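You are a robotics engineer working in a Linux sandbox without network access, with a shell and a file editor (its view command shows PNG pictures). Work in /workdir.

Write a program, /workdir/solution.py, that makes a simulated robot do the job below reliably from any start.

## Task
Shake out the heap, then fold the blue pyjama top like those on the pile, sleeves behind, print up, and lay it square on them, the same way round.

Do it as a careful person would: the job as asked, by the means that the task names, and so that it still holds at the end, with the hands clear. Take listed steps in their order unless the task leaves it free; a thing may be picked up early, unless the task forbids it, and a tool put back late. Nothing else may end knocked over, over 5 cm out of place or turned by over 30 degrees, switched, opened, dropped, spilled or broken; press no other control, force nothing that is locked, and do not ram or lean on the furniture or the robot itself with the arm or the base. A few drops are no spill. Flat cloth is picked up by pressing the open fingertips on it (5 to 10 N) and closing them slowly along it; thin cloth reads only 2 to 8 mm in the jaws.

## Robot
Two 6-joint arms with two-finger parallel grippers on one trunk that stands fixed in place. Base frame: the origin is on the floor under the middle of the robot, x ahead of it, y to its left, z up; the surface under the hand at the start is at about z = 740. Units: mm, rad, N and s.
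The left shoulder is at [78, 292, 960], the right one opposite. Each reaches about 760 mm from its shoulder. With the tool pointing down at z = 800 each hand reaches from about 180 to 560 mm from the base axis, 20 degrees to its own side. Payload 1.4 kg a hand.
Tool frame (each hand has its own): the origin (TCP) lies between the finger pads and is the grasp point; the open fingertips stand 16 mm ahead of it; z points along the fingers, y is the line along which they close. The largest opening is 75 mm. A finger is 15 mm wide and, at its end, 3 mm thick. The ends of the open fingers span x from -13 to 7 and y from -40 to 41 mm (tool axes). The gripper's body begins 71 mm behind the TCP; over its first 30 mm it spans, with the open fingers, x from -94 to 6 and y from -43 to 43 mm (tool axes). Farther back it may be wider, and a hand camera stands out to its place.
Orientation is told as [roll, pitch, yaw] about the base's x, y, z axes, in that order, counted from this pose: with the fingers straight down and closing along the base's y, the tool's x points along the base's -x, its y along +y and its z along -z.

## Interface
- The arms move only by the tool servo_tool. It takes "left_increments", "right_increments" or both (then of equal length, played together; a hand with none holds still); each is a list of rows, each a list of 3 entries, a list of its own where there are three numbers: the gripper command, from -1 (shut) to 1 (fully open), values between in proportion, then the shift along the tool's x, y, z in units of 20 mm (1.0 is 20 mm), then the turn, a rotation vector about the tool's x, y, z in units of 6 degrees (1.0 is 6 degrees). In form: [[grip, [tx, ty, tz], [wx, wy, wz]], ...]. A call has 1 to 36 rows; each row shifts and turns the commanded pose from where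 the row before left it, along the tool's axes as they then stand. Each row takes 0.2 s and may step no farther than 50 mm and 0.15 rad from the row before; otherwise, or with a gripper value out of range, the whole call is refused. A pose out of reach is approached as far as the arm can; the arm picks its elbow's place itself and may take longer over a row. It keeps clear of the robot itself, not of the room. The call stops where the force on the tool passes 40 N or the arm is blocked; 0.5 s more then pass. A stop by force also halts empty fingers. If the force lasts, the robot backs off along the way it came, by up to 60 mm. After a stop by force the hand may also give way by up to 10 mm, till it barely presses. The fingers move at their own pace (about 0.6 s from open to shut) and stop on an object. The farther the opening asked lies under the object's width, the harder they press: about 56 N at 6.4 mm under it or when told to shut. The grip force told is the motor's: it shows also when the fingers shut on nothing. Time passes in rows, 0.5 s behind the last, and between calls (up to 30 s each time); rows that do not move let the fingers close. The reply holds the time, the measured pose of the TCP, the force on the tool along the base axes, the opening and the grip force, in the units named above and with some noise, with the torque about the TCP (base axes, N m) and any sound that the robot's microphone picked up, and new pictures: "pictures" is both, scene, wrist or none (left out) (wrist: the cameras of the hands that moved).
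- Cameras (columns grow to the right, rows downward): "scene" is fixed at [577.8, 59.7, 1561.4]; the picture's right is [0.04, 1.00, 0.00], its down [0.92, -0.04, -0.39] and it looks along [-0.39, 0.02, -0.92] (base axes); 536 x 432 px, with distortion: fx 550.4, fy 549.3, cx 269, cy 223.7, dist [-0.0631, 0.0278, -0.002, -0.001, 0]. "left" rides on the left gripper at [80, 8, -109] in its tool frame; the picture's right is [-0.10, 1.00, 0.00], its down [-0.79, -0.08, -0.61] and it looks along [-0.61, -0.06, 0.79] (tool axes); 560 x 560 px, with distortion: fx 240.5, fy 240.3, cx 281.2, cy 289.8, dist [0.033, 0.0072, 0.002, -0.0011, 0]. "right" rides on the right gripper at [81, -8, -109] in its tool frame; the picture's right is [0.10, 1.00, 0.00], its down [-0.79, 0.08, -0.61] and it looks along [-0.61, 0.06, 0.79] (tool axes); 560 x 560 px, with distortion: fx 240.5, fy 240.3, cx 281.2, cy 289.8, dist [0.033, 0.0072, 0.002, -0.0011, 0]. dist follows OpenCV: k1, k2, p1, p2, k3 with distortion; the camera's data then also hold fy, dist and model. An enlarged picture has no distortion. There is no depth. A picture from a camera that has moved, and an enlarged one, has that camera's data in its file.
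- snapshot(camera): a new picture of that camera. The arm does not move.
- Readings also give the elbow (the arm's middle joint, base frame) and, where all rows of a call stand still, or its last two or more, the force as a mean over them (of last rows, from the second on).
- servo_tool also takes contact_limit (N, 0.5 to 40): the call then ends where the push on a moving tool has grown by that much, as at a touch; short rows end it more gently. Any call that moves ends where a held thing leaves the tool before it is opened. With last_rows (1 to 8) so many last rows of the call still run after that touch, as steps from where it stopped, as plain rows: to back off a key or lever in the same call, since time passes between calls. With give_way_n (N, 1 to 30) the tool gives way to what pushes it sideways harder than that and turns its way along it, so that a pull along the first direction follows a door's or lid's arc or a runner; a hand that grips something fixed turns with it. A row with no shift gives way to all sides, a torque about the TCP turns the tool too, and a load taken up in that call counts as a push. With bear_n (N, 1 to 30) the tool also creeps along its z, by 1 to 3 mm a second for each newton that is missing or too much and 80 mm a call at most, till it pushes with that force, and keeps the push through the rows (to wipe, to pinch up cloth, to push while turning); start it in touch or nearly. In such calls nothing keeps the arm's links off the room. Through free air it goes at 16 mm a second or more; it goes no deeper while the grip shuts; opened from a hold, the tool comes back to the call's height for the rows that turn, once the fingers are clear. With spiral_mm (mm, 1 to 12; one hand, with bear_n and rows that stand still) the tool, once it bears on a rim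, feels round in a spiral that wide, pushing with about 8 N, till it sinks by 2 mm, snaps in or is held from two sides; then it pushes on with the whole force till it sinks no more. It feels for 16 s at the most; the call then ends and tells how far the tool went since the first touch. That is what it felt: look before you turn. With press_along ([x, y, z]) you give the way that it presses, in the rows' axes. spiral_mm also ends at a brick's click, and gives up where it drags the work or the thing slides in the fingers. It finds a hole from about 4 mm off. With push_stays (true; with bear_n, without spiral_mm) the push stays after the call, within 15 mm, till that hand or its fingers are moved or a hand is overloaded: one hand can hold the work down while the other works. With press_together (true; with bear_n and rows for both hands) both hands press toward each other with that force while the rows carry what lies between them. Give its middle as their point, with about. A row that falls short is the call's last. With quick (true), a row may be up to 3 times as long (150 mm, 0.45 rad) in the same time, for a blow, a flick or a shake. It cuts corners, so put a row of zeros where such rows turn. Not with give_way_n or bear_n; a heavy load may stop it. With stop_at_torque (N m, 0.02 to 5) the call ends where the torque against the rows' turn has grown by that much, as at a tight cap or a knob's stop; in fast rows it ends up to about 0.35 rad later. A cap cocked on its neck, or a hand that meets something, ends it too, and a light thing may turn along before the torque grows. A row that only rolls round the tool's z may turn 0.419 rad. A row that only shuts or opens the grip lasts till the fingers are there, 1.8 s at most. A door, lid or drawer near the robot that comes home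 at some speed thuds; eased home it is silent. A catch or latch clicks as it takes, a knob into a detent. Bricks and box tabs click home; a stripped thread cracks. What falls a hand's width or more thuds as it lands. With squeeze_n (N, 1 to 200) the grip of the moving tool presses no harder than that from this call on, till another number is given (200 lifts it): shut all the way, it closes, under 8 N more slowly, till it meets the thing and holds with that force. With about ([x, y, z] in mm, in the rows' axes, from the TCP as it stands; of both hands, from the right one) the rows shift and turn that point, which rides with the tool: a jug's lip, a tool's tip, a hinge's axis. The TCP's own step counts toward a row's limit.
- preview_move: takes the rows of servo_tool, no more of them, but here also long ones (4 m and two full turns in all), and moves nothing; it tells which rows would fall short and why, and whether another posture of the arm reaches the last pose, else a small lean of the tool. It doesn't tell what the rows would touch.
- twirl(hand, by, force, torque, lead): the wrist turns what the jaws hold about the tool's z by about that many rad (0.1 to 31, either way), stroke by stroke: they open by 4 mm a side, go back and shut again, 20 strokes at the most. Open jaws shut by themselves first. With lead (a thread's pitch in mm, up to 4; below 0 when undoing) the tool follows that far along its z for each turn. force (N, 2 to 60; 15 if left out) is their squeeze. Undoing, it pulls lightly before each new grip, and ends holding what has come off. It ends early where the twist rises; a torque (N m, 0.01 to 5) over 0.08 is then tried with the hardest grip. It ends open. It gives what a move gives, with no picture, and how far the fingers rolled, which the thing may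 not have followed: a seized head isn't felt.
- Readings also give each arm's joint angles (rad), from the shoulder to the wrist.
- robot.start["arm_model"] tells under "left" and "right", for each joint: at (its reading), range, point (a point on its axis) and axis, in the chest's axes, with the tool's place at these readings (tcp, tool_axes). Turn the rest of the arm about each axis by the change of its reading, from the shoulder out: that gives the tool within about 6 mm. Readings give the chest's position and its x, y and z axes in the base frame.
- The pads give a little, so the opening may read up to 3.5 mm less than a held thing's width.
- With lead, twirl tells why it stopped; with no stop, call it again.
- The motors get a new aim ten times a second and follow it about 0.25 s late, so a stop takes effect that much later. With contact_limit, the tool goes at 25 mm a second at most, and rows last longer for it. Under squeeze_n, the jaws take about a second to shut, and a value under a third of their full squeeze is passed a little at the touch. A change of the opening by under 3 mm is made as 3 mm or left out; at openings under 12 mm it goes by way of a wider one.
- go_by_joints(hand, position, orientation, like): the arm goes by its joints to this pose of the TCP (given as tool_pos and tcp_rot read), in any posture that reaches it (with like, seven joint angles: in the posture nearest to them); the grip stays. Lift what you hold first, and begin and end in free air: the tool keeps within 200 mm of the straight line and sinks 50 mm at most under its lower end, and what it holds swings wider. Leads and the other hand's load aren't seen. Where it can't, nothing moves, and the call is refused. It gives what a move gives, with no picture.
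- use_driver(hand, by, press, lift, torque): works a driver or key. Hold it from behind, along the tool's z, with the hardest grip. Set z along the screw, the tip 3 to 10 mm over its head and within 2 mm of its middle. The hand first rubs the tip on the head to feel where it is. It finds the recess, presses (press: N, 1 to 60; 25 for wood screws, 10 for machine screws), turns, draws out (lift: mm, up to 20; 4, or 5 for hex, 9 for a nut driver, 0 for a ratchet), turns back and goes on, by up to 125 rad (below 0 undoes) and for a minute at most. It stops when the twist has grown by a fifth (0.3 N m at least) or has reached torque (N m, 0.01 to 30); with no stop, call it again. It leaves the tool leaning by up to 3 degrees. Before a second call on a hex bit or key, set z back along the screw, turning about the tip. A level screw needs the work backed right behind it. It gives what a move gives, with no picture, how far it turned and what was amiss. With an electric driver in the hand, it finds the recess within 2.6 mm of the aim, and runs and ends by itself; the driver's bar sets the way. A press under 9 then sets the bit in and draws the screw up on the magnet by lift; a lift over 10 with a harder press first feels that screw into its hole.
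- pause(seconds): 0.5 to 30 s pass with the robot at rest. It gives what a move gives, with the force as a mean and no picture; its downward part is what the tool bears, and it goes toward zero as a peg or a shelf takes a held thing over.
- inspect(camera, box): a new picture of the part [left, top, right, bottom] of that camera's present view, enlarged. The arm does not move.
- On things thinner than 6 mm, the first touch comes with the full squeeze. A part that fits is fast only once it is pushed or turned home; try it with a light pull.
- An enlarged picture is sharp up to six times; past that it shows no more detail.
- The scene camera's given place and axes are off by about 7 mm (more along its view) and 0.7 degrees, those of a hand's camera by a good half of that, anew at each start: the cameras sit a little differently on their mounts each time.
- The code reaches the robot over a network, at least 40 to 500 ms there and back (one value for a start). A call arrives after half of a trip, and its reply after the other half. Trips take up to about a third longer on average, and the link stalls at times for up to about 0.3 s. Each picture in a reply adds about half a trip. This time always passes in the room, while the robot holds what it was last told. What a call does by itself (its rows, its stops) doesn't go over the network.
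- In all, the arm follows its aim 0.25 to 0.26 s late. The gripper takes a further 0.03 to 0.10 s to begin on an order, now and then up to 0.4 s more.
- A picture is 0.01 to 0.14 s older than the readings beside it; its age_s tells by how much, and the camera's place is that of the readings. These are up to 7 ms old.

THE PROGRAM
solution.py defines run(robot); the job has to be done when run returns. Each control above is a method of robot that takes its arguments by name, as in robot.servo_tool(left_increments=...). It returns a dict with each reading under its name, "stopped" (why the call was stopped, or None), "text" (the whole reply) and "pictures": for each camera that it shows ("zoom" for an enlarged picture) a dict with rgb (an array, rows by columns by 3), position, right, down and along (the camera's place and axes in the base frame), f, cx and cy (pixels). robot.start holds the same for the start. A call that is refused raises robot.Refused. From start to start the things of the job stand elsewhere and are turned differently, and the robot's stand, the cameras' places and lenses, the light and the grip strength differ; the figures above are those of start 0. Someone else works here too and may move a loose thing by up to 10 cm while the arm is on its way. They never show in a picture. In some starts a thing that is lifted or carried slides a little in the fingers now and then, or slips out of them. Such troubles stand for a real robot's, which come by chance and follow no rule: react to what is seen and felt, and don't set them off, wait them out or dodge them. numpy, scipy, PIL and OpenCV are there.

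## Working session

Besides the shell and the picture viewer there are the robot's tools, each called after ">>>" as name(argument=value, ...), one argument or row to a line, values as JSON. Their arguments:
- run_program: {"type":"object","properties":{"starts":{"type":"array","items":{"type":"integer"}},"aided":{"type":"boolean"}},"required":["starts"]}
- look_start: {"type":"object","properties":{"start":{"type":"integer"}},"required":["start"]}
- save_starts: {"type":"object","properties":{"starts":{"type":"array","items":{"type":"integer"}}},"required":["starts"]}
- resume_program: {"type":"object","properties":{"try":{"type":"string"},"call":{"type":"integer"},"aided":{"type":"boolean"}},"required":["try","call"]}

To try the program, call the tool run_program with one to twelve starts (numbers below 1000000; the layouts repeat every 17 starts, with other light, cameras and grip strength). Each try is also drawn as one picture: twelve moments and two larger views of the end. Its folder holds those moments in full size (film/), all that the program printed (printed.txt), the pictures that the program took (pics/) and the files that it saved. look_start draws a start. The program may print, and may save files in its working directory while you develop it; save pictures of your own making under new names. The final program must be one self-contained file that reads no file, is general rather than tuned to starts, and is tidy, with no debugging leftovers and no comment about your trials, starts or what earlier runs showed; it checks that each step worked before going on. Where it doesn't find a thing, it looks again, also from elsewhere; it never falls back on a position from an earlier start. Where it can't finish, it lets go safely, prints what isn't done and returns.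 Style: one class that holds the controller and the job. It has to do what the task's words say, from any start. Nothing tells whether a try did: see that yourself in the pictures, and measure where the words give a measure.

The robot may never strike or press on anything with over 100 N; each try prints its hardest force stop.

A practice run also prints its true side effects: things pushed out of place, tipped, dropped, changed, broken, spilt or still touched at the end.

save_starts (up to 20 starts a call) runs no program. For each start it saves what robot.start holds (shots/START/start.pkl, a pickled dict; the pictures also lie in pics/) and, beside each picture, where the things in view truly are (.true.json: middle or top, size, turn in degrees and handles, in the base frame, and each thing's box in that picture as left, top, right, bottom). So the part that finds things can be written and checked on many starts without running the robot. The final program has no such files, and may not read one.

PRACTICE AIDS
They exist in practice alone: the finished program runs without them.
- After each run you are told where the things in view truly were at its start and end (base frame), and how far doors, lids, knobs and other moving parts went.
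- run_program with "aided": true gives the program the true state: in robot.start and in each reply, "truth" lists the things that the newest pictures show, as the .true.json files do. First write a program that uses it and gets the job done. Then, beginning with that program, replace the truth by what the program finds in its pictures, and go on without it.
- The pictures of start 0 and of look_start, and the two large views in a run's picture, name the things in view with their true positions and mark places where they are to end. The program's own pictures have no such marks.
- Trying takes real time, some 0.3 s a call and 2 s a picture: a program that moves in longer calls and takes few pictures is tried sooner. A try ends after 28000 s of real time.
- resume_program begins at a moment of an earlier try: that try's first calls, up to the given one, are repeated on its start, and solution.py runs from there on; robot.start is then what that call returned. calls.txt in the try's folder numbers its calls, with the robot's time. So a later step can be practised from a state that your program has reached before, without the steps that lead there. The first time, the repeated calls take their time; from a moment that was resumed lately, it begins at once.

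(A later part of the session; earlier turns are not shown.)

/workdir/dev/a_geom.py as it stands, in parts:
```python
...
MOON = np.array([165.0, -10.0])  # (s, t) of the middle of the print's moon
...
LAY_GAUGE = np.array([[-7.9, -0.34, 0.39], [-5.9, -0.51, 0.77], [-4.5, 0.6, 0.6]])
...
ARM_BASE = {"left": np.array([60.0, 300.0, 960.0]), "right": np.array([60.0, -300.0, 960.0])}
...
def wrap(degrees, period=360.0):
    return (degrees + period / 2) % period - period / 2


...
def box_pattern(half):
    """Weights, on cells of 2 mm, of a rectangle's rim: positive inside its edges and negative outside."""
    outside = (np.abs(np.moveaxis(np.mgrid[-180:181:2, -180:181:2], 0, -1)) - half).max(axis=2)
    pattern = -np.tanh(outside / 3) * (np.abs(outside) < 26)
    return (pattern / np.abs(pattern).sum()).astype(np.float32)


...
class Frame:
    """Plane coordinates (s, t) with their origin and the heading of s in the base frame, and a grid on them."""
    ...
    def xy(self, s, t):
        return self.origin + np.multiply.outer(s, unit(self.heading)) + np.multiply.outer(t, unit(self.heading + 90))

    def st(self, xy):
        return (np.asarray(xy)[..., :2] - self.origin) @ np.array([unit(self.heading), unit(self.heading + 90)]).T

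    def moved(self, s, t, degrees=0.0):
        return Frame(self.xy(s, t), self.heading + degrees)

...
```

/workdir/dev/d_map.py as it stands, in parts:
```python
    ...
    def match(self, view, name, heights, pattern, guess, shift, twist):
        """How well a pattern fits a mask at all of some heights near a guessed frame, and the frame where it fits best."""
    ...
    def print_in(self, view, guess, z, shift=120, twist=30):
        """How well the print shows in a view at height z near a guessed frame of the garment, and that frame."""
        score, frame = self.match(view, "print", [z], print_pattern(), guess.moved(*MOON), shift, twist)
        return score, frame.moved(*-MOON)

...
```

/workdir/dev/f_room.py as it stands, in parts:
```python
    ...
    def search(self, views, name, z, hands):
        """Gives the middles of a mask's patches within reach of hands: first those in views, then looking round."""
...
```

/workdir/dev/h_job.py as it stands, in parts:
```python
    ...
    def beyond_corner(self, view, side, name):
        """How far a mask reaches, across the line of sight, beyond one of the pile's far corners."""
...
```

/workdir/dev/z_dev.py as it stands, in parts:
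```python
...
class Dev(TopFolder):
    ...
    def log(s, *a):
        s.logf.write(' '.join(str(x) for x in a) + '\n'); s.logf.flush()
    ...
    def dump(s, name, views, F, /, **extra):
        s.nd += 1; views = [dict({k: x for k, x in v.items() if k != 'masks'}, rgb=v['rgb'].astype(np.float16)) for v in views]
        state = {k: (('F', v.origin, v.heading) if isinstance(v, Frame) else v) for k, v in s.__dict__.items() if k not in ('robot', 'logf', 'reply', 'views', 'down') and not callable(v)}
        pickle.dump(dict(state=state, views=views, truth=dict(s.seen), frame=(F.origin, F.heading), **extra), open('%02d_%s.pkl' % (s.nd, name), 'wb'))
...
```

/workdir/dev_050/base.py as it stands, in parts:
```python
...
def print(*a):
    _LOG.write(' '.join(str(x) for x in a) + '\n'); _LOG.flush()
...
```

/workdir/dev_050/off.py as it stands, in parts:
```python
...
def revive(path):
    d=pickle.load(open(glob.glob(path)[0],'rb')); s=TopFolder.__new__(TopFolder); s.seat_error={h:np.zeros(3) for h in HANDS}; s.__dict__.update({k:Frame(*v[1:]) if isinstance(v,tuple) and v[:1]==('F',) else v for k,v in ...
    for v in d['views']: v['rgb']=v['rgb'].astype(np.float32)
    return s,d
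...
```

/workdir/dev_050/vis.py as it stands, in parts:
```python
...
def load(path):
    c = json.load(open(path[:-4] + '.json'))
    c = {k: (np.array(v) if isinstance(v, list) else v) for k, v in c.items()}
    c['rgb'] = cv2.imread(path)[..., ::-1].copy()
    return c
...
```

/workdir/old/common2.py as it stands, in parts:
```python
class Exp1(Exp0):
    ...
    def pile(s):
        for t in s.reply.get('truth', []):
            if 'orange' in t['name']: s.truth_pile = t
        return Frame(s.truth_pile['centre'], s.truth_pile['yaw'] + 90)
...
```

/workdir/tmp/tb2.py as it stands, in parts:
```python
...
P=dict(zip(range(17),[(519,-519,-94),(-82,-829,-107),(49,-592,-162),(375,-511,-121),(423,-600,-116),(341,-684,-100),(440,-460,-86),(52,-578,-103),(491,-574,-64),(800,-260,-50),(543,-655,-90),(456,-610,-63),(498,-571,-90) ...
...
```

View /workdir/tmp/b.png

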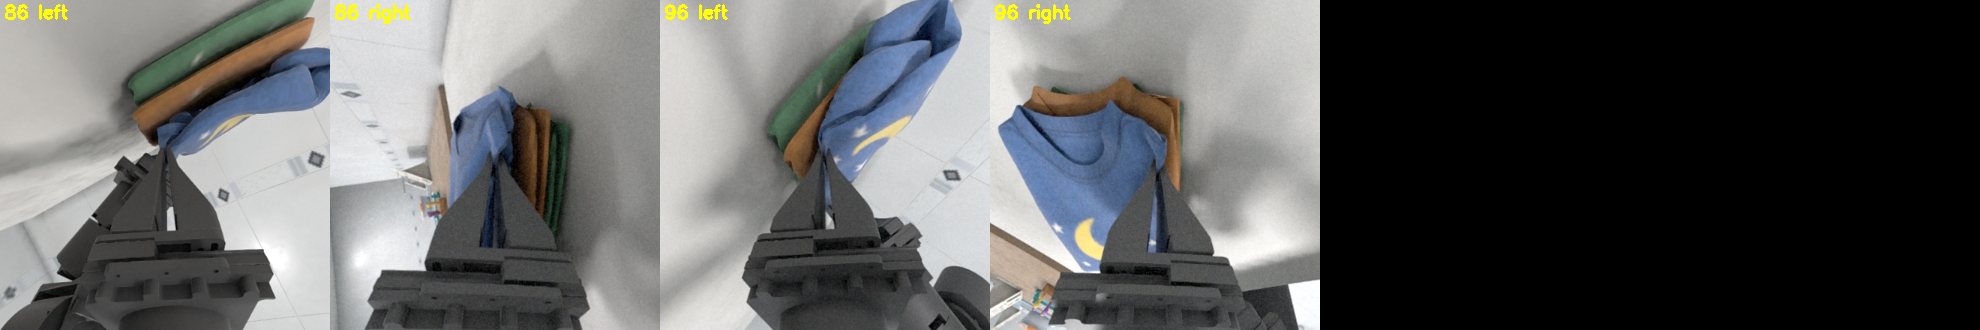

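```bash
cd /workdir; cat > tmp/tang3.py <<'E'
exec(open('/workdir/dev/off.py').read())
R=[]
for f in sorted(sum([glob.glob('runs/%s_start*/*_lay.pkl'%r) for r in sys.argv[1].split(',')],[])):
    s,d=revive(f); t=d['truth']
    if 'orange' not in t: continue
    Q=Frame(t['orange']['centre'],t['orange']['yaw']+90); c=Q.st(np.array(t['blue']['corners'])); g=lambda a,b:c[np.argmax(c@(a,b))]
    L,Rr=d['views']; pile=np.clip(s.beyond_corner(L,-1,'upper'),-30,5); a,b=s.beyond_corner(L,-1,'top')-pile,s.beyond_corner(Rr,1,'top')
    true=np.array([(g(-1,-1)+g(1,-1))[0]/2,(g(-1,1)+g(1,1))[0]/2,c[:,1].mean()]); own=Q.st(np.array(t['blue']['own_corners']))[:2,0].min()
    n=int(f.split('start')[1].split('/')[0])
    print(f[5:8],n,n%17,'cams',s.pile.st(L['position']).round().astype(int),s.pile.st(Rr['position']).round().astype(int),'raw',a,b,'true',true.round().astype(int),'gauge err',(LAY_GAUGE@(1,a,b)-true).round().astype(int),'pile err',Q.st(s.pile.origin).round().astype(int),'tip t',[int(s.pile.st(p)[1]) for p in d['tips'].values()],'DROP'*int(own<20))
E
OMP_NUM_THREADS=1 python3 tmp/tang3.py 047,050,051
```

```text
047 68 0 cams [-223  -76] [ 170 -165] raw -4.0 32.0 true [-3 20  6] gauge err [9 1 7] pile err [-15  -8] tip t [-58, -68] 
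047 68 0 cams [-221  -86] [ 173 -158] raw -4.0 33.0 true [-1 22  4] gauge err [ 7 -1  9] pile err [-15  -8] tip t [-57, -71] 
047 68 0 cams [-220  -76] [ 171 -155] raw -1.0 32.0 true [ 1 20  7] gauge err [ 4 -1  7] pile err [-15  -8] tip t [-57, -69] 
047 68 0 cams [-218 -116] [ 176 -151] raw -6.0 34.0 true [ 3 24  6] gauge err [4 0 7] pile err [-15  -8] tip t [-57, -69] 
047 69 1 cams [-219  -33] [ 105 -189] raw 8.0 36.0 true [ 2 16 15] gauge err [2 1 7] pile err [-9 -4] tip t [-41, -60] 
047 69 1 cams [-215   -8] [ 104 -187] raw 8.0 34.0 true [ 1 17 20] gauge err [ 2 -1  0] pile err [-9 -4] tip t [-39, -58] 
047 69 1 cams [-220  -32] [ 105 -190] raw 13.0 35.0 true [ 6 15 19] gauge err [-4  0  5] pile err [-9 -4] tip t [-43, -61] 
047 69 1 cams [-210  -91] [ 105 -190] raw 6.0 40.0 true [ 4 19 17] gauge err [2 3 6] pile err [-9 -4] tip t [-43, -61] 
047 70 2 cams [-194 -129] [ 178 -103] raw -9.0 37.0 true [19 24 13] gauge err [-9  4 -1] pile err [-6 -3] tip t [-72, -60] 
047 70 2 cams [-219  -83] [ 156 -146] raw -9.0 42.0 true [15 33  8] gauge err [-3 -2  7] pile err [-6 -3] tip t [-73, -64] 
047 70 2 cams [-215  -87] [ 161 -159] raw -9.0 38.0 true [15 33  8] gauge err [-5 -5  5] pile err [-5 -1] tip t [-69, -65] 
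047 70 2 cams [-209 -127] [ 159 -159] raw -13.0 42.0 true [15 34 11] gauge err [-3 -1  2] pile err [-5 -1] tip t [-72, -65] 
047 71 3 cams [-241  -85] [ 154 -154] raw -1.0 35.0 true [ 6 20  3] gauge err [ 0  2 13] pile err [ 1 -2] tip t [-66, -71] 
047 71 3 cams [-227 -111] [ 166 -141] raw 5.0 32.0 true [-3 14  3] gauge err [ 5  2 15] pile err [ 0 -2] tip t [-64, -71] 
047 71 3 cams [-224 -104] [ 164 -142] raw 9.0 23.0 true [ 8  8 12] gauge err [-10  -1   3] pile err [ 0 -2] tip t [-63, -68] 
047 71 3 cams [-223 -139] [ 165 -138] raw 3.0 26.0 true [5 7 5] gauge err [-3  6  8] pile err [ 0 -2] tip t [-67, -70] 
047 72 4 cams [-219 -120] [ 155 -143] raw 16.0 9.0 true [-10  -2   9] gauge err [ 0 -6  2] pile err [2 8] tip t [-71, -69] 
047 72 4 cams [-220 -113] [ 151 -148] raw 25.0 7.0 true [-12 -18  17] gauge err [-2  4 -2] pile err [2 8] tip t [-72, -70] 
047 72 4 cams [-230  -88] [ 154 -154] raw 16.0 13.0 true [-11   5   6] gauge err [ 3 -9  7] pile err [2 8] tip t [-71, -71] 
047 72 4 cams [-219 -139] [ 157 -145] raw 28.0 7.0 true [-11  -6   7] gauge err [-3 -8  9] pile err [2 8] tip t [-74, -71] 
047 73 5 cams [-213 -127] [ 156 -143] raw 6.0 16.0 true [-10  -1   8] gauge err [6 4 1] pile err [-8  6] tip t [-77, -64] 
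047 73 5 cams [-225 -100] [ 160 -148] raw 7.0 20.0 true [-8  3  7] gauge err [5 3 5] pile err [-8  6] tip t [-76, -66] 
047 73 5 cams [-213 -133] [ 158 -139] raw 14.0 16.0 true [-8 -3  7] gauge err [1 2 7] pile err [-8  6] tip t [-78, -64] 
047 73 5 cams [-212 -150] [ 163 -138] raw 10.0 14.0 true [-6 -4  2] gauge err [1 4 8] pile err [-8  6] tip t [-79, -64] 
047 74 6 cams [-226  -89] [ 158 -142] raw 13.0 18.0 true [-1  3  6] gauge err [-4 -2  8] pile err [-6  4] tip t [-73, -71] 
047 74 6 cams [-228 -105] [ 157 -141] raw 16.0 22.0 true [-1  4  7] gauge err [-4 -1 11] pile err [-6  4] tip t [-76, -69] 
047 74 6 cams [-227 -104] [ 159 -155] raw 10.0 25.0 true [-2  7  6] gauge err [ 1  1 11] pile err [-7  4] tip t [-76, -70] 
047 74 6 cams [-223 -136] [ 164 -152] raw 10.0 24.0 true [-1  6  8] gauge err [-1  1  8] pile err [-7  4] tip t [-74, -70] 
047 76 8 cams [-233  -92] [ 144 -156] raw 7.0 32.0 true [-3 14 16] gauge err [5 1 3] pile err [-13  -8] tip t [-72, -60] 
047 76 8 cams [-232  -83] [ 130 -148] raw 5.0 30.0 true [13 13 17] gauge err [-11   1  -1] pile err [-13  -8] tip t [-74, -62] 
047 76 8 cams [-234  -97] [ 131 -151] raw 7.0 28.0 true [10 15 19] gauge err [-10  -3  -2] pile err [-13  -8] tip t [-74, -64] 
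047 76 8 cams [-226 -130] [ 140 -156] raw 7.0 28.0 true [-1 12 14] gauge err [1 0 3] pile err [-13  -8] tip t [-75, -63] 
047 77 9 cams [-210 -115] [ 181 -157] raw -13.0 29.0 true [ 6 18 -5] gauge err [ 1  5 11] pile err [-12 -10] tip t [-71, -72] 
047 77 9 cams [-223  -98] [ 176 -164] raw 4.0 26.0 true [ 1 10 -1] gauge err [ 0  2 15] pile err [-12 -10] tip t [-70, -71] 
047 77 9 cams [-210  -97] [ 191 -154] raw -1.0 31.0 true [ 4 18  3] gauge err [ 1  1 11] pile err [-12 -10] tip t [-69, -69] 
047 77 9 cams [-206 -143] [ 181 -153] raw -4.0 27.0 true [ 1 19 -2] gauge err [ 3 -2 12] pile err [-12 -10] tip t [-73, -69] 
047 78 10 cams [-195 -122] [ 186 -154] raw -1.0 27.0 true [ 8 20  5] gauge err [-5 -4  6] pile err [-6  9] tip t [-62, -67] 
047 78 10 cams [-196 -118] [ 192 -151] raw -4.0 23.0 true [ 6 15  2] gauge err [-3 -1  4] pile err [-6  9] tip t [-64, -69] 
047 78 10 cams [-214  -94] [ 174 -164] raw 4.0 25.0 true [ 7 14  3] gauge err [-7 -3 10] pile err [-6  9] tip t [-65, -69] 
047 78 10 cams [-193 -140] [ 195 -153] raw -4.0 26.0 true [ 7 20  6] gauge err [-3 -4  3] pile err [-6  9] tip t [-65, -70] 
047 79 11 cams [-233 -112] [ 142 -148] raw 5.0 33.0 true [-2 18 16] gauge err [ 5 -2  3] pile err [4 2] tip t [-86, -64] 
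047 79 11 cams [-228 -113] [ 139 -148] raw 9.0 32.0 true [ 3 15 11] gauge err [-1 -1  9] pile err [4 2] tip t [-84, -64] 
047 79 11 cams [-228 -119] [ 141 -144] raw 8.0 32.0 true [-1 17 15] gauge err [ 3 -3  5] pile err [4 2] tip t [-82, -64] 
047 79 11 cams [-222 -154] [ 136 -146] raw 3.0 33.0 true [ 1 18  9] gauge err [3 0 8] pile err [4 2] tip t [-89, -63] 
047 80 12 cams [-229 -128] [ 138 -141] raw 13.0 20.0 true [-10  -4   8] gauge err [5 7 7] pile err [-4  0] tip t [-85, -69] 
047 80 12 cams [-237 -103] [ 148 -159] raw 19.0 18.0 true [-12  -4   8] gauge err [4 3 9] pile err [-4  0] tip t [-84, -70] 
047 80 12 cams [-226 -115] [ 144 -153] raw 25.0 12.0 true [-10 -13  11] gauge err [-1  3  7] pile err [-4  0] tip t [-82, -70] 
047 80 12 cams [-226 -152] [ 140 -141] raw 15.0 19.0 true [-10  -6   6] gauge err [ 5  7 10] pile err [-4  0] tip t [-86, -69] 
050 81 13 cams [-221  -82] [ 127 -166] raw 46.0 11.0 true [ -7 -29  13] gauge err [-12   8  16] pile err [-4  8] tip t [-58, -69] DROP
050 81 13 cams [-207  -84] [ 144 -164] raw 35.0 17.0 true [ 10 -15   1] gauge err [-23   5  26] pile err [-4  8] tip t [-68, -80] DROP
050 81 13 cams [-200  -91] [ 149 -174] raw 19.0 19.0 true [ 18 -14 -10] gauge err [-25  13  28] pile err [-4  8] tip t [-79, -90] DROP
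050 82 14 cams [-228 -134] [ 154 -151] raw 19.0 3.0 true [ -8 -13   3] gauge err [-5  0  6] pile err [-4 -7] tip t [-75, -70] 
050 84 16 cams [-228  -64] [ 120 -187] raw -3.0 30.0 true [ 1 22 10] gauge err [ 3 -3  2] pile err [-4 -9] tip t [-48, -64] 
050 84 16 cams [-231  -57] [ 113 -180] raw 7.0 24.0 true [-4 15 17] gauge err [ 3 -6 -3] pile err [-4 -9] tip t [-42, -58] 
050 85 0 cams [-211  -81] [ 160 -165] raw 8.0 17.0 true [-2  8 14] gauge err [-2 -5 -4] pile err [-14  -6] tip t [-57, -67] 
050 87 2 cams [-219 -104] [ 165 -155] raw 5.0 27.0 true [ 4 14 15] gauge err [-3 -1  0] pile err [-7 -4] tip t [-70, -65] 
050 87 2 cams [-223  -99] [ 162 -150] raw 18.0 10.0 true [-1  2 19] gauge err [-9 -9 -7] pile err [-7 -3] tip t [-60, -62] 
050 88 3 cams [-226 -113] [ 149 -129] raw 14.0 14.0 true [-9 -2  6] gauge err [2 0 6] pile err [-1  2] tip t [-69, -67] 
050 90 5 cams [-226 -120] [ 178 -145] raw 24.0 8.0 true [ -9 -13  12] gauge err [-4  1  3] pile err [-9  5] tip t [-70, -66] 
050 90 5 cams [-218 -115] [ 187 -144] raw 17.0 15.0 true [ 0 -5 13] gauge err [-8  2  2] pile err [-9  5] tip t [-68, -64] 
050 92 7 cams [-212 -109] [ 167 -154] raw 19.0 8.0 true [ -4 -14  17] gauge err [-7  5 -6] pile err [-6  3] tip t [-63, -65] 
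050 92 7 cams [-202 -100] [ 182 -151] raw 62.0 20.0 true [  9 -24  23] gauge err [-30   2  21] pile err [-6  3] tip t [-57, -58] DROP
050 92 7 cams [-189 -113] [ 190 -172] raw 38.0 27.0 true [27 -8  0] gauge err [-37   4  35] pile err [-6  3] tip t [-77, -78] DROP
050 92 7 cams [-183 -120] [ 191 -184] raw 23.0 32.0 true [34 -3 -9] gauge err [-37  10  37] pile err [-6  3] tip t [-88, -90] DROP
050 93 8 cams [-221 -105] [ 153 -145] raw 58.0 5.0 true [ -6 -37  13] gauge err [-20   6  20] pile err [-12 -10] tip t [-69, -68] DROP
050 93 8 cams [-206 -119] [ 154 -173] raw 20.0 32.0 true [ 18 -11  -5] gauge err [-20  20  32] pile err [-12 -10] tip t [-90, -87] DROP
050 93 8 cams [-207 -125] [ 155 -183] raw 18.0 29.0 true [ 18 -15 -17] gauge err [-21  22  41] pile err [-12 -10] tip t [-99, -97] DROP
050 94 9 cams [-215 -134] [ 154 -171] raw 20.0 10.0 true [-11  -4  10] gauge err [ 0 -5  4] pile err [-10 -10] tip t [-66, -65] 
050 95 10 cams [-227  -92] [ 174 -159] raw 15.0 11.0 true [-9 -8 11] gauge err [0 3 0] pile err [-7  5] tip t [-58, -65] 
051 101 16 cams [-250  -72] [ 100 -201] raw 4.0 16.0 true [-10   1   4] gauge err [7 3 3] pile err [-3 -6] tip t [-64, -73] 
051 109 7 cams [-225 -110] [ 140 -144] raw 8.0 20.0 true [1 7 3] gauge err [-4 -2  9] pile err [-7  5] tip t [-79, -68] 
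051 111 9 cams [-209  -90] [ 135 -185] raw 6.0 7.0 true [-23  -9  -7] gauge err [16  6 10] pile err [-18 -12] tip t [-66, -71] 
051 81 13 cams [-223  -91] [ 140 -161] raw 0.0 20.0 true [-3 11  4] gauge err [ 3 -2  4] pile err [-3  5] tip t [-62, -71] 
051 81 13 cams [-224  -93] [ 140 -158] raw 14.0 6.0 true [-5 -9  3] gauge err [-5  0  5] pile err [-3  5] tip t [-67, -72] 
051 82 14 cams [-228 -123] [ 151 -157] raw 8.0 15.0 true [-4  5  6] gauge err [ 0 -3  3] pile err [-2 -7] tip t [-82, -77] 
051 86 1 cams [-246  -55] [  83 -200] raw 7.0 37.0 true [-2  1  5] gauge err [ 6 19 17] pile err [-9 -6] tip t [-54, -67] 
051 86 1 cams [-249  -68] [  77 -211] raw 41.0 27.0 true [ -5 -33   1] gauge err [-6 27 35] pile err [-9 -6] tip t [-66, -79] 
051 86 1 cams [-241  -89] [  77 -230] raw -1.0 32.0 true [  4  -8 -32] gauge err [ 1 27 46] pile err [-9 -6] tip t [-87, -99] 
051 86 1 cams [-244  -90] [  74 -236] raw -1.0 25.0 true [-12 -10 -44] gauge err [14 23 53] pile err [-9 -6] tip t [-92, -104] 
051 87 2 cams [-225 -130] [ 161 -126] raw -2.0 15.0 true [-4  8  3] gauge err [ 3 -2  1] pile err [-8 -3] tip t [-81, -69] 
051 92 7 cams [-215 -133] [ 163 -157] raw 11.0 10.0 true [-5 -2  4] gauge err [-3 -2  4] pile err [-9  4] tip t [-79, -73] 
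051 93 8 cams [-221 -120] [ 159 -149] raw 15.0 6.0 true [ -2 -10   5] gauge err [-9  1  4] pile err [-11 -11] tip t [-81, -72] 
051 93 8 cams [-215 -121] [ 165 -153] raw 15.0 14.0 true [ 6 -5  4] gauge err [-13   2   9] pile err [-11 -11] tip t [-84, -74] 
051 94 9 cams [-222 -103] [ 146 -175] raw -8.0 21.0 true [ 2  9 -4] gauge err [1 5 8] pile err [-14 -10] tip t [-72, -70] 
051 94 9 cams [-231 -105] [ 140 -175] raw 11.0 0.0 true [ -3 -10  -3] gauge err [-8 -1  5] pile err [-14 -10] tip t [-73, -70] 
051 96 11 cams [-241 -132] [ 137 -125] raw 56.0 -4.0 true [-21 -32   0] gauge err [-8 -5 27] pile err [7 2] tip t [-87, -75] DROP
051 96 11 cams [-218 -141] [ 146 -146] raw -28.0 26.0 true [  2   3 -24] gauge err [10 25 18] pile err [7 2] tip t [-112, -97] DROP
051 96 11 cams [-228 -139] [ 143 -138] raw -6.0 13.0 true [ -8 -10 -17] gauge err [ 8 17 17] pile err [7 2] tip t [-105, -87] DROP
051 97 12 cams [-224 -126] [ 142 -143] raw 12.0 13.0 true [ -6 -14  -2] gauge err [-1 11 13] pile err [-6 -2] tip t [-86, -72] 
```

```bash
cd /workdir; cat > tmp/creep.py <<'E'
exec(open('/workdir/dev/off.py').read())
import re,ast
R=[]
for dd in sorted(sum([glob.glob('runs/%s_start*'%r) for r in sys.argv[1].split(',')],[])):
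    L=open(dd+'/log.txt').read().split('\n'); sc=[l for l in L if l.startswith('score')]
    if len(sc)<2: continue
    tr=pickle.load(open(dd+'/track.pkl','rb'))[-len(sc):]
    def cs(l):
        c=np.array(ast.literal_eval(re.search(r'corners (.*) neck',l)[1])); return np.array([c[np.argmax(c@q)] for q in ((-1,-1),(-1,1),(1,-1),(1,1))]),np.array(ast.literal_eval(l.split('own ')[1]))
    if len(sys.argv)>2: print(dd)
    for a,b,k0,k in zip(sc,sc[1:],tr,tr[1:]):
        (ca,oa),(cb,ob)=cs(a),cs(b); P=Frame(k0[1],k0[1][2]); M=Frame(k0[1],k0[1][2]+wrap(k[1][2]-k0[1][2])/2); mv=M.st(k[1][:2]); f=P.st(k[0][1]); dm=(ob-oa).mean(0)
        side='fold' if f[0]<-105 else 'collar' if f[0]>105 else 'near' if f[1]<0 else 'far'
        R.append([*mv,*dm,np.linalg.norm(k[0][1][:2]-ARM_BASE['right'][:2])])
        if len(sys.argv)>2: print('  %6s'%side,f.round().astype(int),'move',mv.round().astype(int),'turn %d'%wrap(k[1][2]-k0[1][2]),'own',dm,'corners',(cb-ca).tolist(),'tilt %d'%np.degrees(np.arccos(-k[0][4][2,2])),'green',Frame(k[1],k[1][2]).st(k[2][:2]).round().astype(int))
R=np.array(R); X=R[:,:2].ravel(); Y=R[:,2:4].ravel(); print(len(R),'creep',X@Y/(X@X),'res',(Y-X*(X@Y/(X@X))).std(), 'mean',R[:,2:4].mean(0))
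E
OMP_NUM_THREADS=1 python3 tmp/creep.py 051 v | cut -c1-170
```

```text
runs/051_start101
  collar [116 -13] move [-125   -2] turn -16 own [-4.2 -1. ] corners [[-5, 2], [-3, 1], [-5, -2], [-2, -1]] tilt 16 green [-2  6]
    fold [-116   46] move [146 -35] turn 0 own [ 5.8 -0.5] corners [[5, -1], [6, 0], [5, 0], [6, -2]] tilt 15 green [-13  10]
     far [-23  99] move [ 14 -58] turn 0 own [ 0.2 -1.2] corners [[-1, -2], [-1, -2], [1, -2], [1, -2]] tilt 8 green [-12   9]
    fold [-108   35] move [125 -27] turn -1 own [ 2.2 -0.2] corners [[2, 3], [4, 1], [1, 0], [3, 0]] tilt 20 green [-11  10]
     far [-31  95] move [  40 -152] turn 13 own [ 1. -2.] corners [[2, -5], [-1, -5], [2, -1], [-1, -1]] tilt 13 green [-8  7]
     far [ 4 88] move [ -5 -53] turn 11 own [-0.8 -1.2] corners [[0, -2], [0, 0], [0, -2], [0, -1]] tilt 19 green [-6 -1]
     far [62 84] move [-15 -33] turn -6 own [0.2 0. ] corners [[0, 0], [0, -1], [1, 0], [0, 0]] tilt 20 green [-6  3]
  collar [117  34] move [-34  -5] turn 10 own [-0.8  0. ] corners [[-1, 1], [-2, 0], [-1, 0], [-2, -1]] tilt 8 green [1 2]
     far [20 81] move [-17 -63] turn 0 own [-0.5 -1.5] corners [[-1, -1], [1, -1], [-1, -2], [0, -2]] tilt 23 green [1 2]
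  collar [117  43] move [0 0] turn 0 own [0. 0.] corners [[0, 0], [0, 0], [0, 0], [0, 0]] tilt 12 green [1 2]
     far [-12  81] move [ -3 -35] turn 9 own [-0.2 -1. ] corners [[-1, -1], [0, 0], [-1, -2], [0, -1]] tilt 20 green [2 7]
  collar [109 -32] move [-32   7] turn 3 own [-0.8 -0.2] corners [[-1, 1], [-1, 1], [-1, 1], [-1, 0]] tilt 15 green [7 8]
runs/051_start109
  collar [115 -36] move [-28   3] turn -11 own [-1.8 -1. ] corners [[-3, 2], [-1, 1], [-3, -1], [0, -2]] tilt 15 green [1 2]
  collar [109  60] move [-95  -3] turn 37 own [-1.2  1.8] corners [[0, 0], [-2, 1], [0, 2], [-3, 3]] tilt 7 green [4 5]
     far [-58 110] move [  44 -131] turn 30 own [ 1.8 -1.5] corners [[1, -3], [2, -2], [2, -1], [0, 0]] tilt 12 green [-1  4]
     far [52 99] move [ -30 -113] turn -16 own [-0.2 -0.2] corners [[-1, 0], [-1, -1], [0, 0], [0, -1]] tilt 19 green [1 2]
     far [ 11 101] move [ -15 -116] turn 17 own [-0.2 -2. ] corners [[0, -1], [0, -1], [0, -3], [0, -2]] tilt 20 green [0 5]
  collar [117  61] move [-81 -41] turn 7 own [-2.  -0.8] corners [[-1, -2], [-2, -2], [-1, 1], [-2, 1]] tilt 12 green [-1  6]
  collar [119   9] move [-65  -4] turn 3 own [-0.2  0.2] corners [[-1, 1], [-1, 1], [-1, 0], [-1, -1]] tilt 16 green [-1  8]
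  collar [117 -18] move [-39  -1] turn -8 own [-1.2 -0.2] corners [[0, -2], [-2, -2], [0, 1], [0, 1]] tilt 17 green [-1  5]
  collar [116 -17] move [-44   2] turn -2 own [0.5 0. ] corners [[-1, 1], [2, 2], [-1, -1], [0, -1]] tilt 17 green [-2  5]
  collar [116 -63] move [-45  13] turn -12 own [-3.5  1.8] corners [[-2, 2], [-5, 0], [-2, 2], [-3, 3]] tilt 18 green [1 3]
runs/051_start111
    near [  54 -103] move [-2 31] turn 19 own [-0.5 -0.8] corners [[-1, 1], [-1, 0], [17, 28], [1, 1]] tilt 32 green [-5  0]
     far [-71  85] move [   4 -117] turn 41 own [-0.8 -2.2] corners [[-1, -5], [-11, -16], [3, 0], [-4, 0]] tilt 30 green [ 1 -4]
     far [-40  90] move [ 14 -95] turn 4 own [ 0. -1.] corners [[1, -1], [8, 9], [0, 0], [-2, -1]] tilt 28 green [ 0 -4]
    fold [-112   89] move [ 29 -59] turn 18 own [ 1.2 -2.2] corners [[9, -11], [-8, -15], [3, -2], [0, -3]] tilt 30 green [ 3 10]
     far [-7 87] move [  1 -46] turn -11 own [-0.2 -4.5] corners [[-8, 2], [-1, -4], [-1, -5], [1, -4]] tilt 40 green [0 4]
runs/051_start81
    near [ 68 -86] move [-6 53] turn 27 own [-0.5  2.5] corners [[-1, 3], [0, 3], [-2, 2], [-1, 3]] tilt 30 green [-3  2]
     far [-33  97] move [  -5 -103] turn 26 own [-1.2  0. ] corners [[7, -11], [-4, -9], [2, 2], [-6, 4]] tilt 35 green [2 0]
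     far [48 99] move [ -37 -141] turn 0 own [-0.2 -4.2] corners [[-1, -4], [-1, -3], [-1, -5], [0, -4]] tilt 19 green [3 1]
     far [ 4 93] move [ -18 -158] turn 2 own [-0.5 -1.2] corners [[0, -1], [0, 0], [0, -2], [1, -1]] tilt 29 green [5 2]
     far [-60  99] move [  4 -38] turn 15 own [-1.2 -0.2] corners [[0, -1], [-1, -2], [0, 0], [-2, 0]] tilt 30 green [5 4]
    fold [-113   15] move [16 -3] turn 2 own [ 1.2 -1. ] corners [[0, 0], [2, 1], [0, 0], [2, -1]] tilt 26 green [4 4]
runs/051_start82
  collar [114 -18] move [-86   2] turn -15 own [-3.2  0. ] corners [[-4, 1], [-4, 1], [-3, 1], [-3, 0]] tilt 18 green [4 6]
    fold [-113   46] move [150 -50] turn 4 own [ 1.8 -1. ] corners [[2, -1], [2, -1], [2, 0], [1, -1]] tilt 18 green [4 4]
    fold [-115   -5] move [109 -11] turn 15 own [ 3.  -0.8] corners [[3, 0], [3, -2], [4, -2], [3, 0]] tilt 26 green [-1 -2]
    near [  71 -102] move [-8 50] turn 28 own [0.8 3.2] corners [[2, 1], [-1, 1], [0, 4], [-1, 4]] tilt 24 green [-2  3]
     far [-35  94] move [  40 -144] turn 14 own [ 0.2 -2.5] corners [[0, -5], [-1, -5], [2, -2], [-1, -1]] tilt 18 green [ 1 -2]
     far [-6 90] move [  7 -79] turn -13 own [ 0.8 -2. ] corners [[0, 1], [1, 0], [-1, -2], [2, -4]] tilt 21 green [-1  3]
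     far [-46  92] move [ 2 -8] turn 0 own [0.  1.8] corners [[0, 0], [0, 0], [1, 2], [-1, 3]] tilt 20 green [-2  3]
    fold [-110    2] move [28 -1] turn 0 own [-0.2 -0.5] corners [[0, 0], [0, 0], [0, -2], [0, -1]] tilt 29 green [-4  3]
     far [-31  92] move [ -1 -14] turn 4 own [ 0.5 -1.2] corners [[1, 0], [1, -1], [0, 0], [1, -1]] tilt 20 green [-3  5]
runs/051_start86
     far [-77  77] move [  52 -136] turn 35 own [ 0.2 -2.8] corners [[1, -4], [-2, -6], [2, -3], [-1, -3]] tilt 13 green [1 4]
     far [49 92] move [ -29 -140] turn -27 own [-0.8 -2.5] corners [[0, 1], [-1, -1], [-2, -1], [-1, -3]] tilt 19 green [-1 -4]
     far [47 86] move [ -34 -148] turn -22 own [-0.8 -3.2] corners [[-1, -2], [-2, -5], [0, -1], [-2, -5]] tilt 18 green [-6  2]
     far [-11  81] move [ -10 -113] turn 20 own [-0.2 -1.8] corners [[-3, 4], [0, -3], [-3, -2], [19, -22]] tilt 20 green [-1 -4]
     far [-44  80] move [   9 -148] turn 28 own [-1.8 -6. ] corners [[-13, 4], [-3, -5], [-1, 4], [-9, -2]] tilt 28 green [0 7]
     far [-50  84] move [  4 -24] turn 4 own [-1.  0.] corners [[-3, 3], [-1, 2], [-3, -1], [0, 0]] tilt 28 green [-2  6]
     far [-62  87] move [0 0] turn 0 own [0. 0.] corners [[0, 0], [0, 0], [0, 0], [0, 0]] tilt 28 green [-2  6]
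runs/051_start87
  collar [111  40] move [-120  -32] turn 4 own [-3.  1.] corners [[-1, -2], [-5, -2], [0, 3], [-5, 3]] tilt 18 green [-2 -5]
    fold [-122   68] move [137 -53] turn -21 own [ 1.5 -1. ] corners [[0, 0], [3, 1], [0, -2], [2, -1]] tilt 16 green [-4 -6]
    fold [-117   36] move [155 -49] turn 3 own [ 1.  -0.5] corners [[1, 1], [2, 0], [1, 0], [2, 0]] tilt 19 green [-4 -6]
    fold [-116   46] move [ 78 -32] turn -7 own [1.5 0.2] corners [[1, 0], [0, 0], [1, 0], [1, -1]] tilt 24 green [-3 -7]
     far [-62  98] move [ 43 -93] turn 18 own [ 1.2 -3.2] corners [[3, -5], [1, -5], [2, -3], [1, -2]] tilt 13 green [-4 -2]
     far [14 94] move [ -1 -78] turn -9 own [-0.2 -3.5] corners [[-1, -1], [1, -2], [-1, -4], [0, -4]] tilt 17 green [-3 -4]
     far [45 91] move [ -8 -27] turn -2 own [ 0.  -1.8] corners [[-1, -1], [1, 0], [0, -2], [1, -2]] tilt 19 green [-3 -4]
     far [-14  92] move [  1 -23] turn 6 own [0.2 0.5] corners [[1, -1], [-2, 0], [-8, -6], [-1, 1]] tilt 19 green [-4 -2]
  collar [112  59] move [0 0] turn 0 own [0. 0.] corners [[0, 0], [0, 0], [0, 0], [0, 0]] tilt 6 green [-4 -2]
     far [13 92] move [-2 -8] turn 1 own [ 0.  -0.2] corners [[-1, 1], [2, 0], [8, 7], [1, -1]] tilt 20 green [-3 -3]
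runs/051_start92
  collar [108  26] move [-110    9] turn 23 own [-3.5  1.2] corners [[-3, -1], [-4, 0], [-2, 1], [-4, 1]] tilt 15 green [0 3]
     far [-79 113] move [  27 -107] turn 43 own [-0.2 -1.8] corners [[1, -4], [-2, -4], [1, -1], [-2, 0]] tilt 10 green [-4  3]
     far [25 97] move [ -25 -164] turn -6 own [-0.2 -1.2] corners [[-1, 1], [0, -1], [0, -1], [0, -1]] tilt 18 green [-3  2]
     far [ 1 98] move [-17 -83] turn 11 own [-0.2 -1.2] corners [[0, -3], [0, -2], [1, -1], [-4, 0]] tilt 23 green [-3  4]
  collar [114  33] move [-164  -39] turn 0 own [-6.  -0.5] corners [[-5, -3], [-10, -5], [-4, -1], [-5, -1]] tilt 10 green [-2  6]
  collar [109 -21] move [-62  -1] turn -11 own [-3.5 -0.8] corners [[-4, 1], [-2, 2], [-5, -1], [-2, -1]] tilt 16 green [-1  4]
  collar [107 -47] move [-38   6] turn -7 own [-1.  1.] corners [[-1, 0], [-1, 1], [-1, 1], [-1, 1]] tilt 17 green [1 3]
runs/051_start93
  collar [110 -65] move [-35   9] turn -12 own [-3.2  1.2] corners [[-5, 3], [-2, 4], [-4, 0], [-1, 1]] tilt 17 green [ 3 -1]
  collar [109 -13] move [-43  -1] turn -6 own [-0.5 -1. ] corners [[0, -1], [-1, -1], [-1, 0], [-1, -1]] tilt 19 green [6 2]
  collar [108  38] move [-78  -6] turn 20 own [-1.5  0. ] corners [[-3, 0], [-1, 1], [-1, -1], [-2, -1]] tilt 18 green [0 0]
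     far [-74  86] move [-1 -1] turn 0 own [0.5 0.5] corners [[1, 1], [1, 0], [1, 1], [1, 1]] tilt 20 green [1 1]
    fold [-125  -21] move [41  3] turn 11 own [ 0.2 -0.2] corners [[0, -1], [0, 0], [0, -1], [0, 0]] tilt 20 green [0 3]
     far [-46  87] move [  27 -146] turn 10 own [ 0.  -3.8] corners [[0, -6], [0, -4], [0, -3], [-4, -3]] tilt 32 green [0 6]
     far [-84  90] move [  44 -116] turn 40 own [-0.5 -1.2] corners [[3, -5], [-3, -6], [3, 0], [0, -1]] tilt 14 green [8 9]
     far [-14  84] move [ -16 -161] turn 16 own [-0.2 -3.5] corners [[-2, -4], [0, -3], [-1, -3], [-2, -4]] tilt 27 green [ 4 -1]
     far [-32  84] move [ 10 -70] turn -2 own [0. 0.] corners [[1, -1], [-1, -1], [0, 0], [-4, 4]] tilt 30 green [6 1]
runs/051_start94
    near [  61 -100] move [-14  49] turn 27 own [-1.5  1.2] corners [[-1, 1], [-1, 3], [-5, 3], [-1, 0]] tilt 35 green [-5  0]
     far [-31  81] move [  -5 -127] turn 13 own [-0.5 -5.2] corners [[-2, -6], [-2, -6], [0, -5], [-1, -4]] tilt 30 green [-4 11]
     far [-70  88] move [  5 -38] turn 17 own [0.  0.5] corners [[1, -3], [-1, -1], [2, 1], [-1, 0]] tilt 20 green [-1  8]
     far [-73  89] move [ 16 -90] turn 26 own [-1.  -1.5] corners [[-2, 0], [0, 0], [-1, -2], [0, -1]] tilt 29 green [ 4 14]
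runs/051_start96
  collar [118 -55] move [-46  15] turn -12 own [-2.8  1. ] corners [[-4, 0], [-4, 1], [-3, 1], [-4, 2]] tilt 17 green [ 5 -4]
  collar [117  32] move [-91   1] turn 19 own [-2.8 -0.5] corners [[-2, 0], [-3, -1], [-2, 1], [-3, 1]] tilt 10 green [ 2 -1]
     far [-57  97] move [  32 -123] turn 13 own [ 0.2 -3.5] corners [[0, -3], [1, -3], [-1, -5], [1, -5]] tilt 23 green [3 2]
     far [-68  95] move [  21 -109] turn 44 own [-0.8 -2.8] corners [[-1, -3], [-2, -4], [1, -3], [-3, -1]] tilt 13 green [8 4]
     far [-15  75] move [  13 -162] turn 5 own [ 0. -4.] corners [[0, -5], [-1, -5], [1, -2], [-2, -1]] tilt 21 green [ 7 -1]
     far [ 1 78] move [ -23 -125] turn 6 own [-3.8 -3.2] corners [[-3, -5], [-4, -5], [-3, -4], [-3, -5]] tilt 30 green [5 1]
    fold [-132   -3] move [5 0] turn 4 own [2.5 0. ] corners [[4, 1], [3, 0], [1, -2], [0, 1]] tilt 23 green [2 1]
runs/051_start97
    fold [-121  -53] move [58  9] turn 18 own [ 1.  -0.8] corners [[-7, 5], [1, 0], [0, -1], [1, 0]] tilt 29 green [-6  4]
    near [ 79 -99] move [-9 28] turn 15 own [0. 3.] corners [[0, 2], [0, 2], [1, 4], [-1, 3]] tilt 25 green [-5  6]
    near [ 82 -93] move [-12  49] turn 26 own [0.2 0.8] corners [[1, 1], [0, 1], [0, 1], [1, 1]] tilt 26 green [0 1]
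     far [ 8 95] move [  0 -87] turn 3 own [-0.5 -2.5] corners [[-2, -3], [-1, -2], [0, -1], [0, -2]] tilt 19 green [1 2]
     far [32 91] move [ -27 -147] turn -2 own [-0.2 -0.8] corners [[1, -2], [-1, -3], [1, -1], [-2, 0]] tilt 20 green [0 2]
     far [30 93] move [-15 -79] turn -16 own [ 1.  -3.8] corners [[0, -2], [1, -1], [0, -4], [2, -5]] tilt 20 green [-1 -1]
     far [-16  98] move [  5 -20] turn -3 own [-0.5 -0.2] corners [[0, -1], [0, -1], [-1, 0], [-2, 1]] tilt 28 green [-2  2]
93 creep 0.02137895706262322 res 1.085730378201524 mean [-0.4 -0.9]
```

```bash
cd /workdir; grep -E 'pile score|^PILE|pile at|push to|EXC' runs/051_start94/log.txt | tail -24 | cut -c1-200; echo; for d in runs/051_start*; do echo ${d##*start} $(awk '/^SCORE/{f=1} f&&/^pile score/{printf "%s/%s ",$3,$4}' $d/log.txt); done; for s in 87 93 101; do grep -B3 'stopped in' runs/051_start$s/log.txt | cut -c1-60,150-260; done
```

```text
push to left [ 576.1 -132.7] 28
pile score 0.67 523
PILE right true [ 575. -149.] 17.0 seen [-8.9 -6.1] 0 green [-4.1 10.7] -8.0
pile at [ 572.  -156.8] 17 off [-48.4 200.7] -31
push to right [ 581.5 -174. ] 30
pile score 0.65 482
PILE right true [ 596. -181.] 34.0 seen [-10.8  -0.6] 0 green [-0.8  7.8] -7.0
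pile at [ 590.8 -185.8] 34 off [-57.6 167.3] -14
push to right [ 659.8 -216.1] 51
pile score 0.56 417
PILE right true [ 673. -231.] 60.0 seen [-27.9   8.1] 5 green [ 3.7 13.7] -8.0
pile at [ 654.1 -247.9] 65 off [-61.9  78.8] 16
push to right [ 692.1 -254.5] 65
pile score 0.51 389
pile score 0.51 399
pile score 0.52 404
pile score 0.54 415
pile score 0.52 395
EXC Unfinished('the blue top is not to be seen') [('run', 1516), ('work', 1511), ('return_pile', 1588), ('return_pile', 1241), ('see_pile', 1568), ('see_pile', 931), ('search', 895)]
pile score 0.5 395
pile score 0.51 402
pile score 0.52 398
pile score 0.54 404
pile score 0.52 399

101 0.74/441 0.78/431 0.79/442 0.72/464 0.72/455 0.75/510 0.78/517 0.77/519 0.75/514 0.77/527 0.75/527 0.84/543 0.81/536
109 0.79/555 0.81/549 0.75/544 0.65/525 0.72/522 0.77/502 0.78/506 0.77/508 0.77/520 0.76/510 0.76/524
111 0.64/591 0.65/585 0.63/511 0.59/477 0.53/422 0.56/429 0.54/437 0.55/440 0.55/446
81 0.69/514 0.68/521 0.63/482 0.65/470 0.66/459 0.64/420 0.64/441
82 0.76/530 0.8/527 0.78/535 0.71/505 0.72/483 0.71/449 0.71/449 0.7/460 0.69/396 0.7/384
86 0.8/524 0.78/515 0.81/523 0.79/516 0.79/495 0.71/463 0.66/473 0.68/457
87 0.77/477 0.81/493 0.76/495 0.67/498 0.73/506 0.73/537 0.72/553 0.7/535 0.73/540 0.72/540 0.73/541
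92 0.77/469 0.77/475 0.68/480 0.64/478 0.74/468 0.76/486 0.71/482 0.72/491
93 0.78/459 0.78/435 0.81/446 0.81/457 0.71/428 0.79/439 0.75/470 0.78/498 0.77/507 0.74/507
94 0.66/581 0.66/563 0.67/523 0.65/482 0.56/417 0.51/389 0.51/399 0.52/404 0.54/415 0.52/395 0.5/395 0.51/402 0.52/398 0.54/404 0.52/399
96 0.62/587 0.65/612 0.63/610 0.61/565 0.64/485 0.68/425 0.62/423 0.62/442
97 0.65/577 0.59/542 0.61/546 0.62/541 0.6/516 0.6/507 0.61/503 0.61/511
t 337.9 real 1395  | r [ 153 -745  855] e[-2 -1  5] F[ 0 -3 
t 339.3 real 1396  | r [ 153 -744  760] e[-4  0  5] F[ 0 -3 
t 340.1 real 1397  | r [ 149 -723  762] e[-2 -5  6] F[-2  6 
t 341.0 real 1397 ['stopped in row 1 (right hand): the forceed pose is now the measured one'] | r [ 147 -710  767] e[ -2 -15  -3] F[0 9 0] g0.0
t 317.2 real 1244  | l [466  81 854] e[2 1 0] F[10 -4  1] g0
t 319.1 real 1245  | l [465  81 759] e[1 0 8] F[-6  2  2] g0
t 320.3 real 1246  | l [455  62 762] e[1 1 3] F[-14   5   2]
t 321.6 real 1249 ['stopped in row 1 (left hand): the force d pose is now the measured one'] | l [446  43 765] e[-1  3 -5] F[ 4 -2  0] g0.0
t 396.5 real 1478  | r [ 179 -711  856] e[3 1 5] F[-2  4  0]
t 398.1 real 1480  | r [ 179 -710  761] e[ 2 -3 10] F[0 0 2]
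t 399.1 real 1481  | r [ 163 -698  765] e[ 6 -1  5] F[1 0 0]
t 400.2 real 1482 ['stopped in row 1 (right hand): the forceed pose is now the measured one'] | r [ 148 -686  766] e[12 -8 -1] F[-2  2  0] g0.0
```

```bash
cd /workdir; python3 - <<'E'
import glob,ast,numpy as np
H=[ast.literal_eval(l[8:]) for f in glob.glob('runs/05[01]_start*/log.txt') for l in open(f) if l.startswith('heights')]
for i in range(10):
    x=np.array([h[i] for h in H if len(h)>i]); print(i,len(x),'mean %.1f sd %.1f'%(x.mean(),x.std()),np.percentile(x,[2,10,90,98]))
E
cat > tmp/cov2.py <<'E'
exec(open('/workdir/dev/off.py').read())
R=[]; V=[(745,795),(750,805),(760,812)]
for dd in sorted(glob.glob('runs/050_start*')+glob.glob('runs/051_start*'))[int(sys.argv[1])::2]:
    ps=sorted(glob.glob(dd+'/*_push.pkl')); us=sorted(glob.glob(dd+'/*_pile.pkl'))
    if len(ps)<2 or '050_start87' in dd or '051_start86' in dd: continue
    def est(f,name,hs,half):
        s,d=revive(f); T=Frame(*d['frame']).moved(114.5,0,180); v=d['views'][0]; F=T
        for shift,twist in ((30,16),(20,16)): sc,F=s.match(v,name,hs,box_pattern(half),F,shift,twist)
        return np.r_[T.st(F.origin),wrap(F.heading-T.heading),sc]
    def pr(f):
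        s,d=revive(f); T=Frame(*d['frame']).moved(114.5,0,180); v=d['views'][0]; sc,F=s.print_in(v,T.moved(114,0,180),808,40,20)
        return np.r_[T.st(F.xy(*MOON)),wrap(F.heading-T.heading-180),sc],-T.st(v['position'])/(v['position'][2]-780),np.r_[T.origin,T.heading]
    h=est(us[0],'upper',(770,780),(104,85)); pre=[f for f in us if revive(f)[1]['views'][0]['camera']=='right'][-1]; p=est(pre,'upper',(770,780),(104,85))
    R.append(dict(d=dd,h=h,p=p,first=[est(ps[0],'pile',v,(110,92)) for v in V],last=[est(ps[-1],'pile',v,(110,92)) for v in V],pf=pr(ps[0]),pl=pr(ps[-1])))
pickle.dump(R,open('tmp/cov%s.pkl'%sys.argv[1],'wb'))
E
(OMP_NUM_THREADS=1 python3 tmp/cov2.py 0 & OMP_NUM_THREADS=1 python3 tmp/cov2.py 1; wait); cat > tmp/cov3.py <<'E'
exec(open('/workdir/dev/off.py').read())
R=pickle.load(open('tmp/cov0.pkl','rb'))+pickle.load(open('tmp/cov1.pkl','rb')); rms=lambda x:np.sqrt((np.array(x)**2).mean(0))
for i in range(3):
    sm=np.array([r['first'][i]-r['p'] for r in R])[:,:3]; e=np.array([r['last'][i]-r['h'] for r in R])[:,:3]; sl=np.array([r['pl'][1] for r in R])
    print(i,'seem',sm.mean(0),'plain',e.mean(0),*[('x%.1f'%g,rms(e-g*sm),np.abs(e-g*sm).max(0)) for g in (0,.5,1)],'slope',(e[:,:2]*sl).sum()/(sl**2).sum(),'minscore',min(r['last'][i][3] for r in R))
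E_=[]
for r in R:
    a,b=r['pf'][2],r['pl'][2]; mv=Frame(a,a[2]+wrap(b[2]-a[2])/2).st(b[:2]); E_.append((r['pl'][0]-r['pf'][0]+r['p']-r['h'])[:3]-np.r_[0.021*mv,0]); print(r['d'][5:],E_[-1],r['pl'][0][3].round(2),r['pl'][1],(r['last'][1]-r['h'])[:3])
print(rms(E_),np.mean(E_,0))
E
python3 tmp/cov3.py
```

```text
0 185 mean 2.5 sd 1.7 [-1.   0.   4.6  6. ]
1 185 mean 0.7 sd 2.7 [-6. -3.  4.  5.]
2 181 mean 0.1 sd 2.8 [-6.  -4.   3.   5.4]
3 181 mean -0.3 sd 3.0 [-6. -4.  3.  6.]
4 181 mean 0.5 sd 2.8 [-6.  -4.   4.   6.4]
5 176 mean 0.4 sd 3.0 [-5. -3.  4.  8.]
6 131 mean 1.5 sd 3.0 [-3.  -1.   5.   9.4]
7 131 mean 1.4 sd 3.1 [-4.4 -1.   5.   9.8]
8 104 mean 2.3 sd 3.1 [-1.94 -1.    7.   10.94]
9 104 mean 2.1 sd 3.1 [-2.   -1.    6.   10.94]
0 seem [ 0.   9.7 -1.6] plain [ 3.7 -3.8 -1.1] ('x0.0', array([7.3, 9.7, 2.2]), array([15.4, 18.7,  4.1])) ('x0.5', array([ 7.8, 12.1,  2.1]), array([18.2, 27. ,  3.6])) ('x1.0', array([10.4, 17. ,  2.3]), array([34. , 46. ,  4.4])) slope 10.928326059337294 minscore 0.6292650103569031
1 seem [-2.5  5.3 -1.8] plain [ 2.5  0.2 -1.2] ('x0.0', array([8.1, 8.1, 2.6]), array([19.1, 14. ,  6. ])) ('x0.5', array([9.8, 7.6, 2.3]), array([23. , 17.1,  4.8])) ('x1.0', array([13.1, 10.3,  2.6]), array([35.1, 33.7,  5. ])) slope 5.7585173378790095 minscore 0.5537779331207275
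2 seem [-4.2  1.7 -2.2] plain [ 0.5  3.4 -1.1] ('x0.0', array([7.4, 8.5, 2.9]), array([15.1, 17.1,  6.7])) ('x0.5', array([9.4, 7. , 2.7]), array([20.4, 14. ,  5.5])) ('x1.0', array([13.2,  8.2,  3.2]), array([36.4, 22.4,  7.2])) slope -0.8875764522305947 minscore 0.5157917141914368
050_start81 [ -2.6 -12.    3.1] 0.33 [ 0.5 -0.4] [-2.2 -0.2  0.3]
050_start84 [-8.3 -3.2  2.3] 0.73 [ 0.2 -0.1] [ 6.6 13.9 -1.6]
050_start88 [-0.   5.6 -0.4] 0.66 [0.4 0.1] [-0.8  5.5  0.2]
050_start92 [-5.5 -6.4  4. ] 0.61 [ 0. -0.] [  9.5 -12.3   2.5]
050_start94 [-2.3 -3.2  3.7] 0.61 [ 0.6 -0.9] [2.  1.5 3. ]
051_start101 [-1.2  5.1 -1.7] 0.75 [ 0.2 -0.2] [-0.7  1.2 -4.6]
051_start111 [ -1.6 -25.3  -1.3] 0.59 [ 0.8 -0.7] [ 19.1 -11.8  -0.4]
051_start82 [ 7.6 -3.8 -1.5] 0.51 [ 0.7 -0.2] [ 8.3 -1.6 -4.2]
051_start87 [-0.8 -0.6  0.9] 0.71 [ 0.2 -0. ] [ 2.8 -2.7 -1.3]
051_start93 [-7.1 -7.5  3.4] 0.67 [ 0.3 -0.5] [  0.6 -10.7   0.6]
051_start96 [ -1.7 -18.8  -5.4] 0.06 [ 0.3 -0.5] [ -8.2 -11.9  -1.8]
050_start82 [  7.7 -16.7  -6.1] 0.68 [ 0.7 -0.2] [17.3 -1.4  0.4]
050_start85 [-0.5  5.7  0.5] 0.72 [ 0.6 -0.2] [ 2.  14.   0.2]
050_start90 [-4.3  4.3  0.3] 0.74 [ 0.4 -0.4] [ 1.7 12.5 -2.8]
050_start93 [ -0.1 -16.    0.7] 0.53 [ 0.4 -0.5] [-0.7 -8.2 -0.3]
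050_start95 [-5.   0.8  2.5] 0.54 [ 0.5 -0.6] [10.9 11.9 -6. ]
051_start109 [-8.9  4.5 -0.9] 0.69 [ 0.1 -0.2] [-2.2  5.7 -2.3]
051_start81 [-5.2 -9.7  1. ] 0.68 [ 0.3 -0.6] [-5.6 -0.1 -1.8]
051_start92 [-16.3   1.6   1.6] 0.64 [ 0.1 -0.2] [-15.1   0.9  -2.4]
051_start94 [ 29.7 -33.    0.8] 0.52 [ 0.5 -0.7] [-0.9 -0.5  1.9]
051_start97 [ 6.3 -8.8 -1.6] 0.69 [ 0.6 -0.1] [ 6.9 -2.3 -4.3]
[ 8.8 12.3  2.6] [-1.  -6.5  0.3]
```

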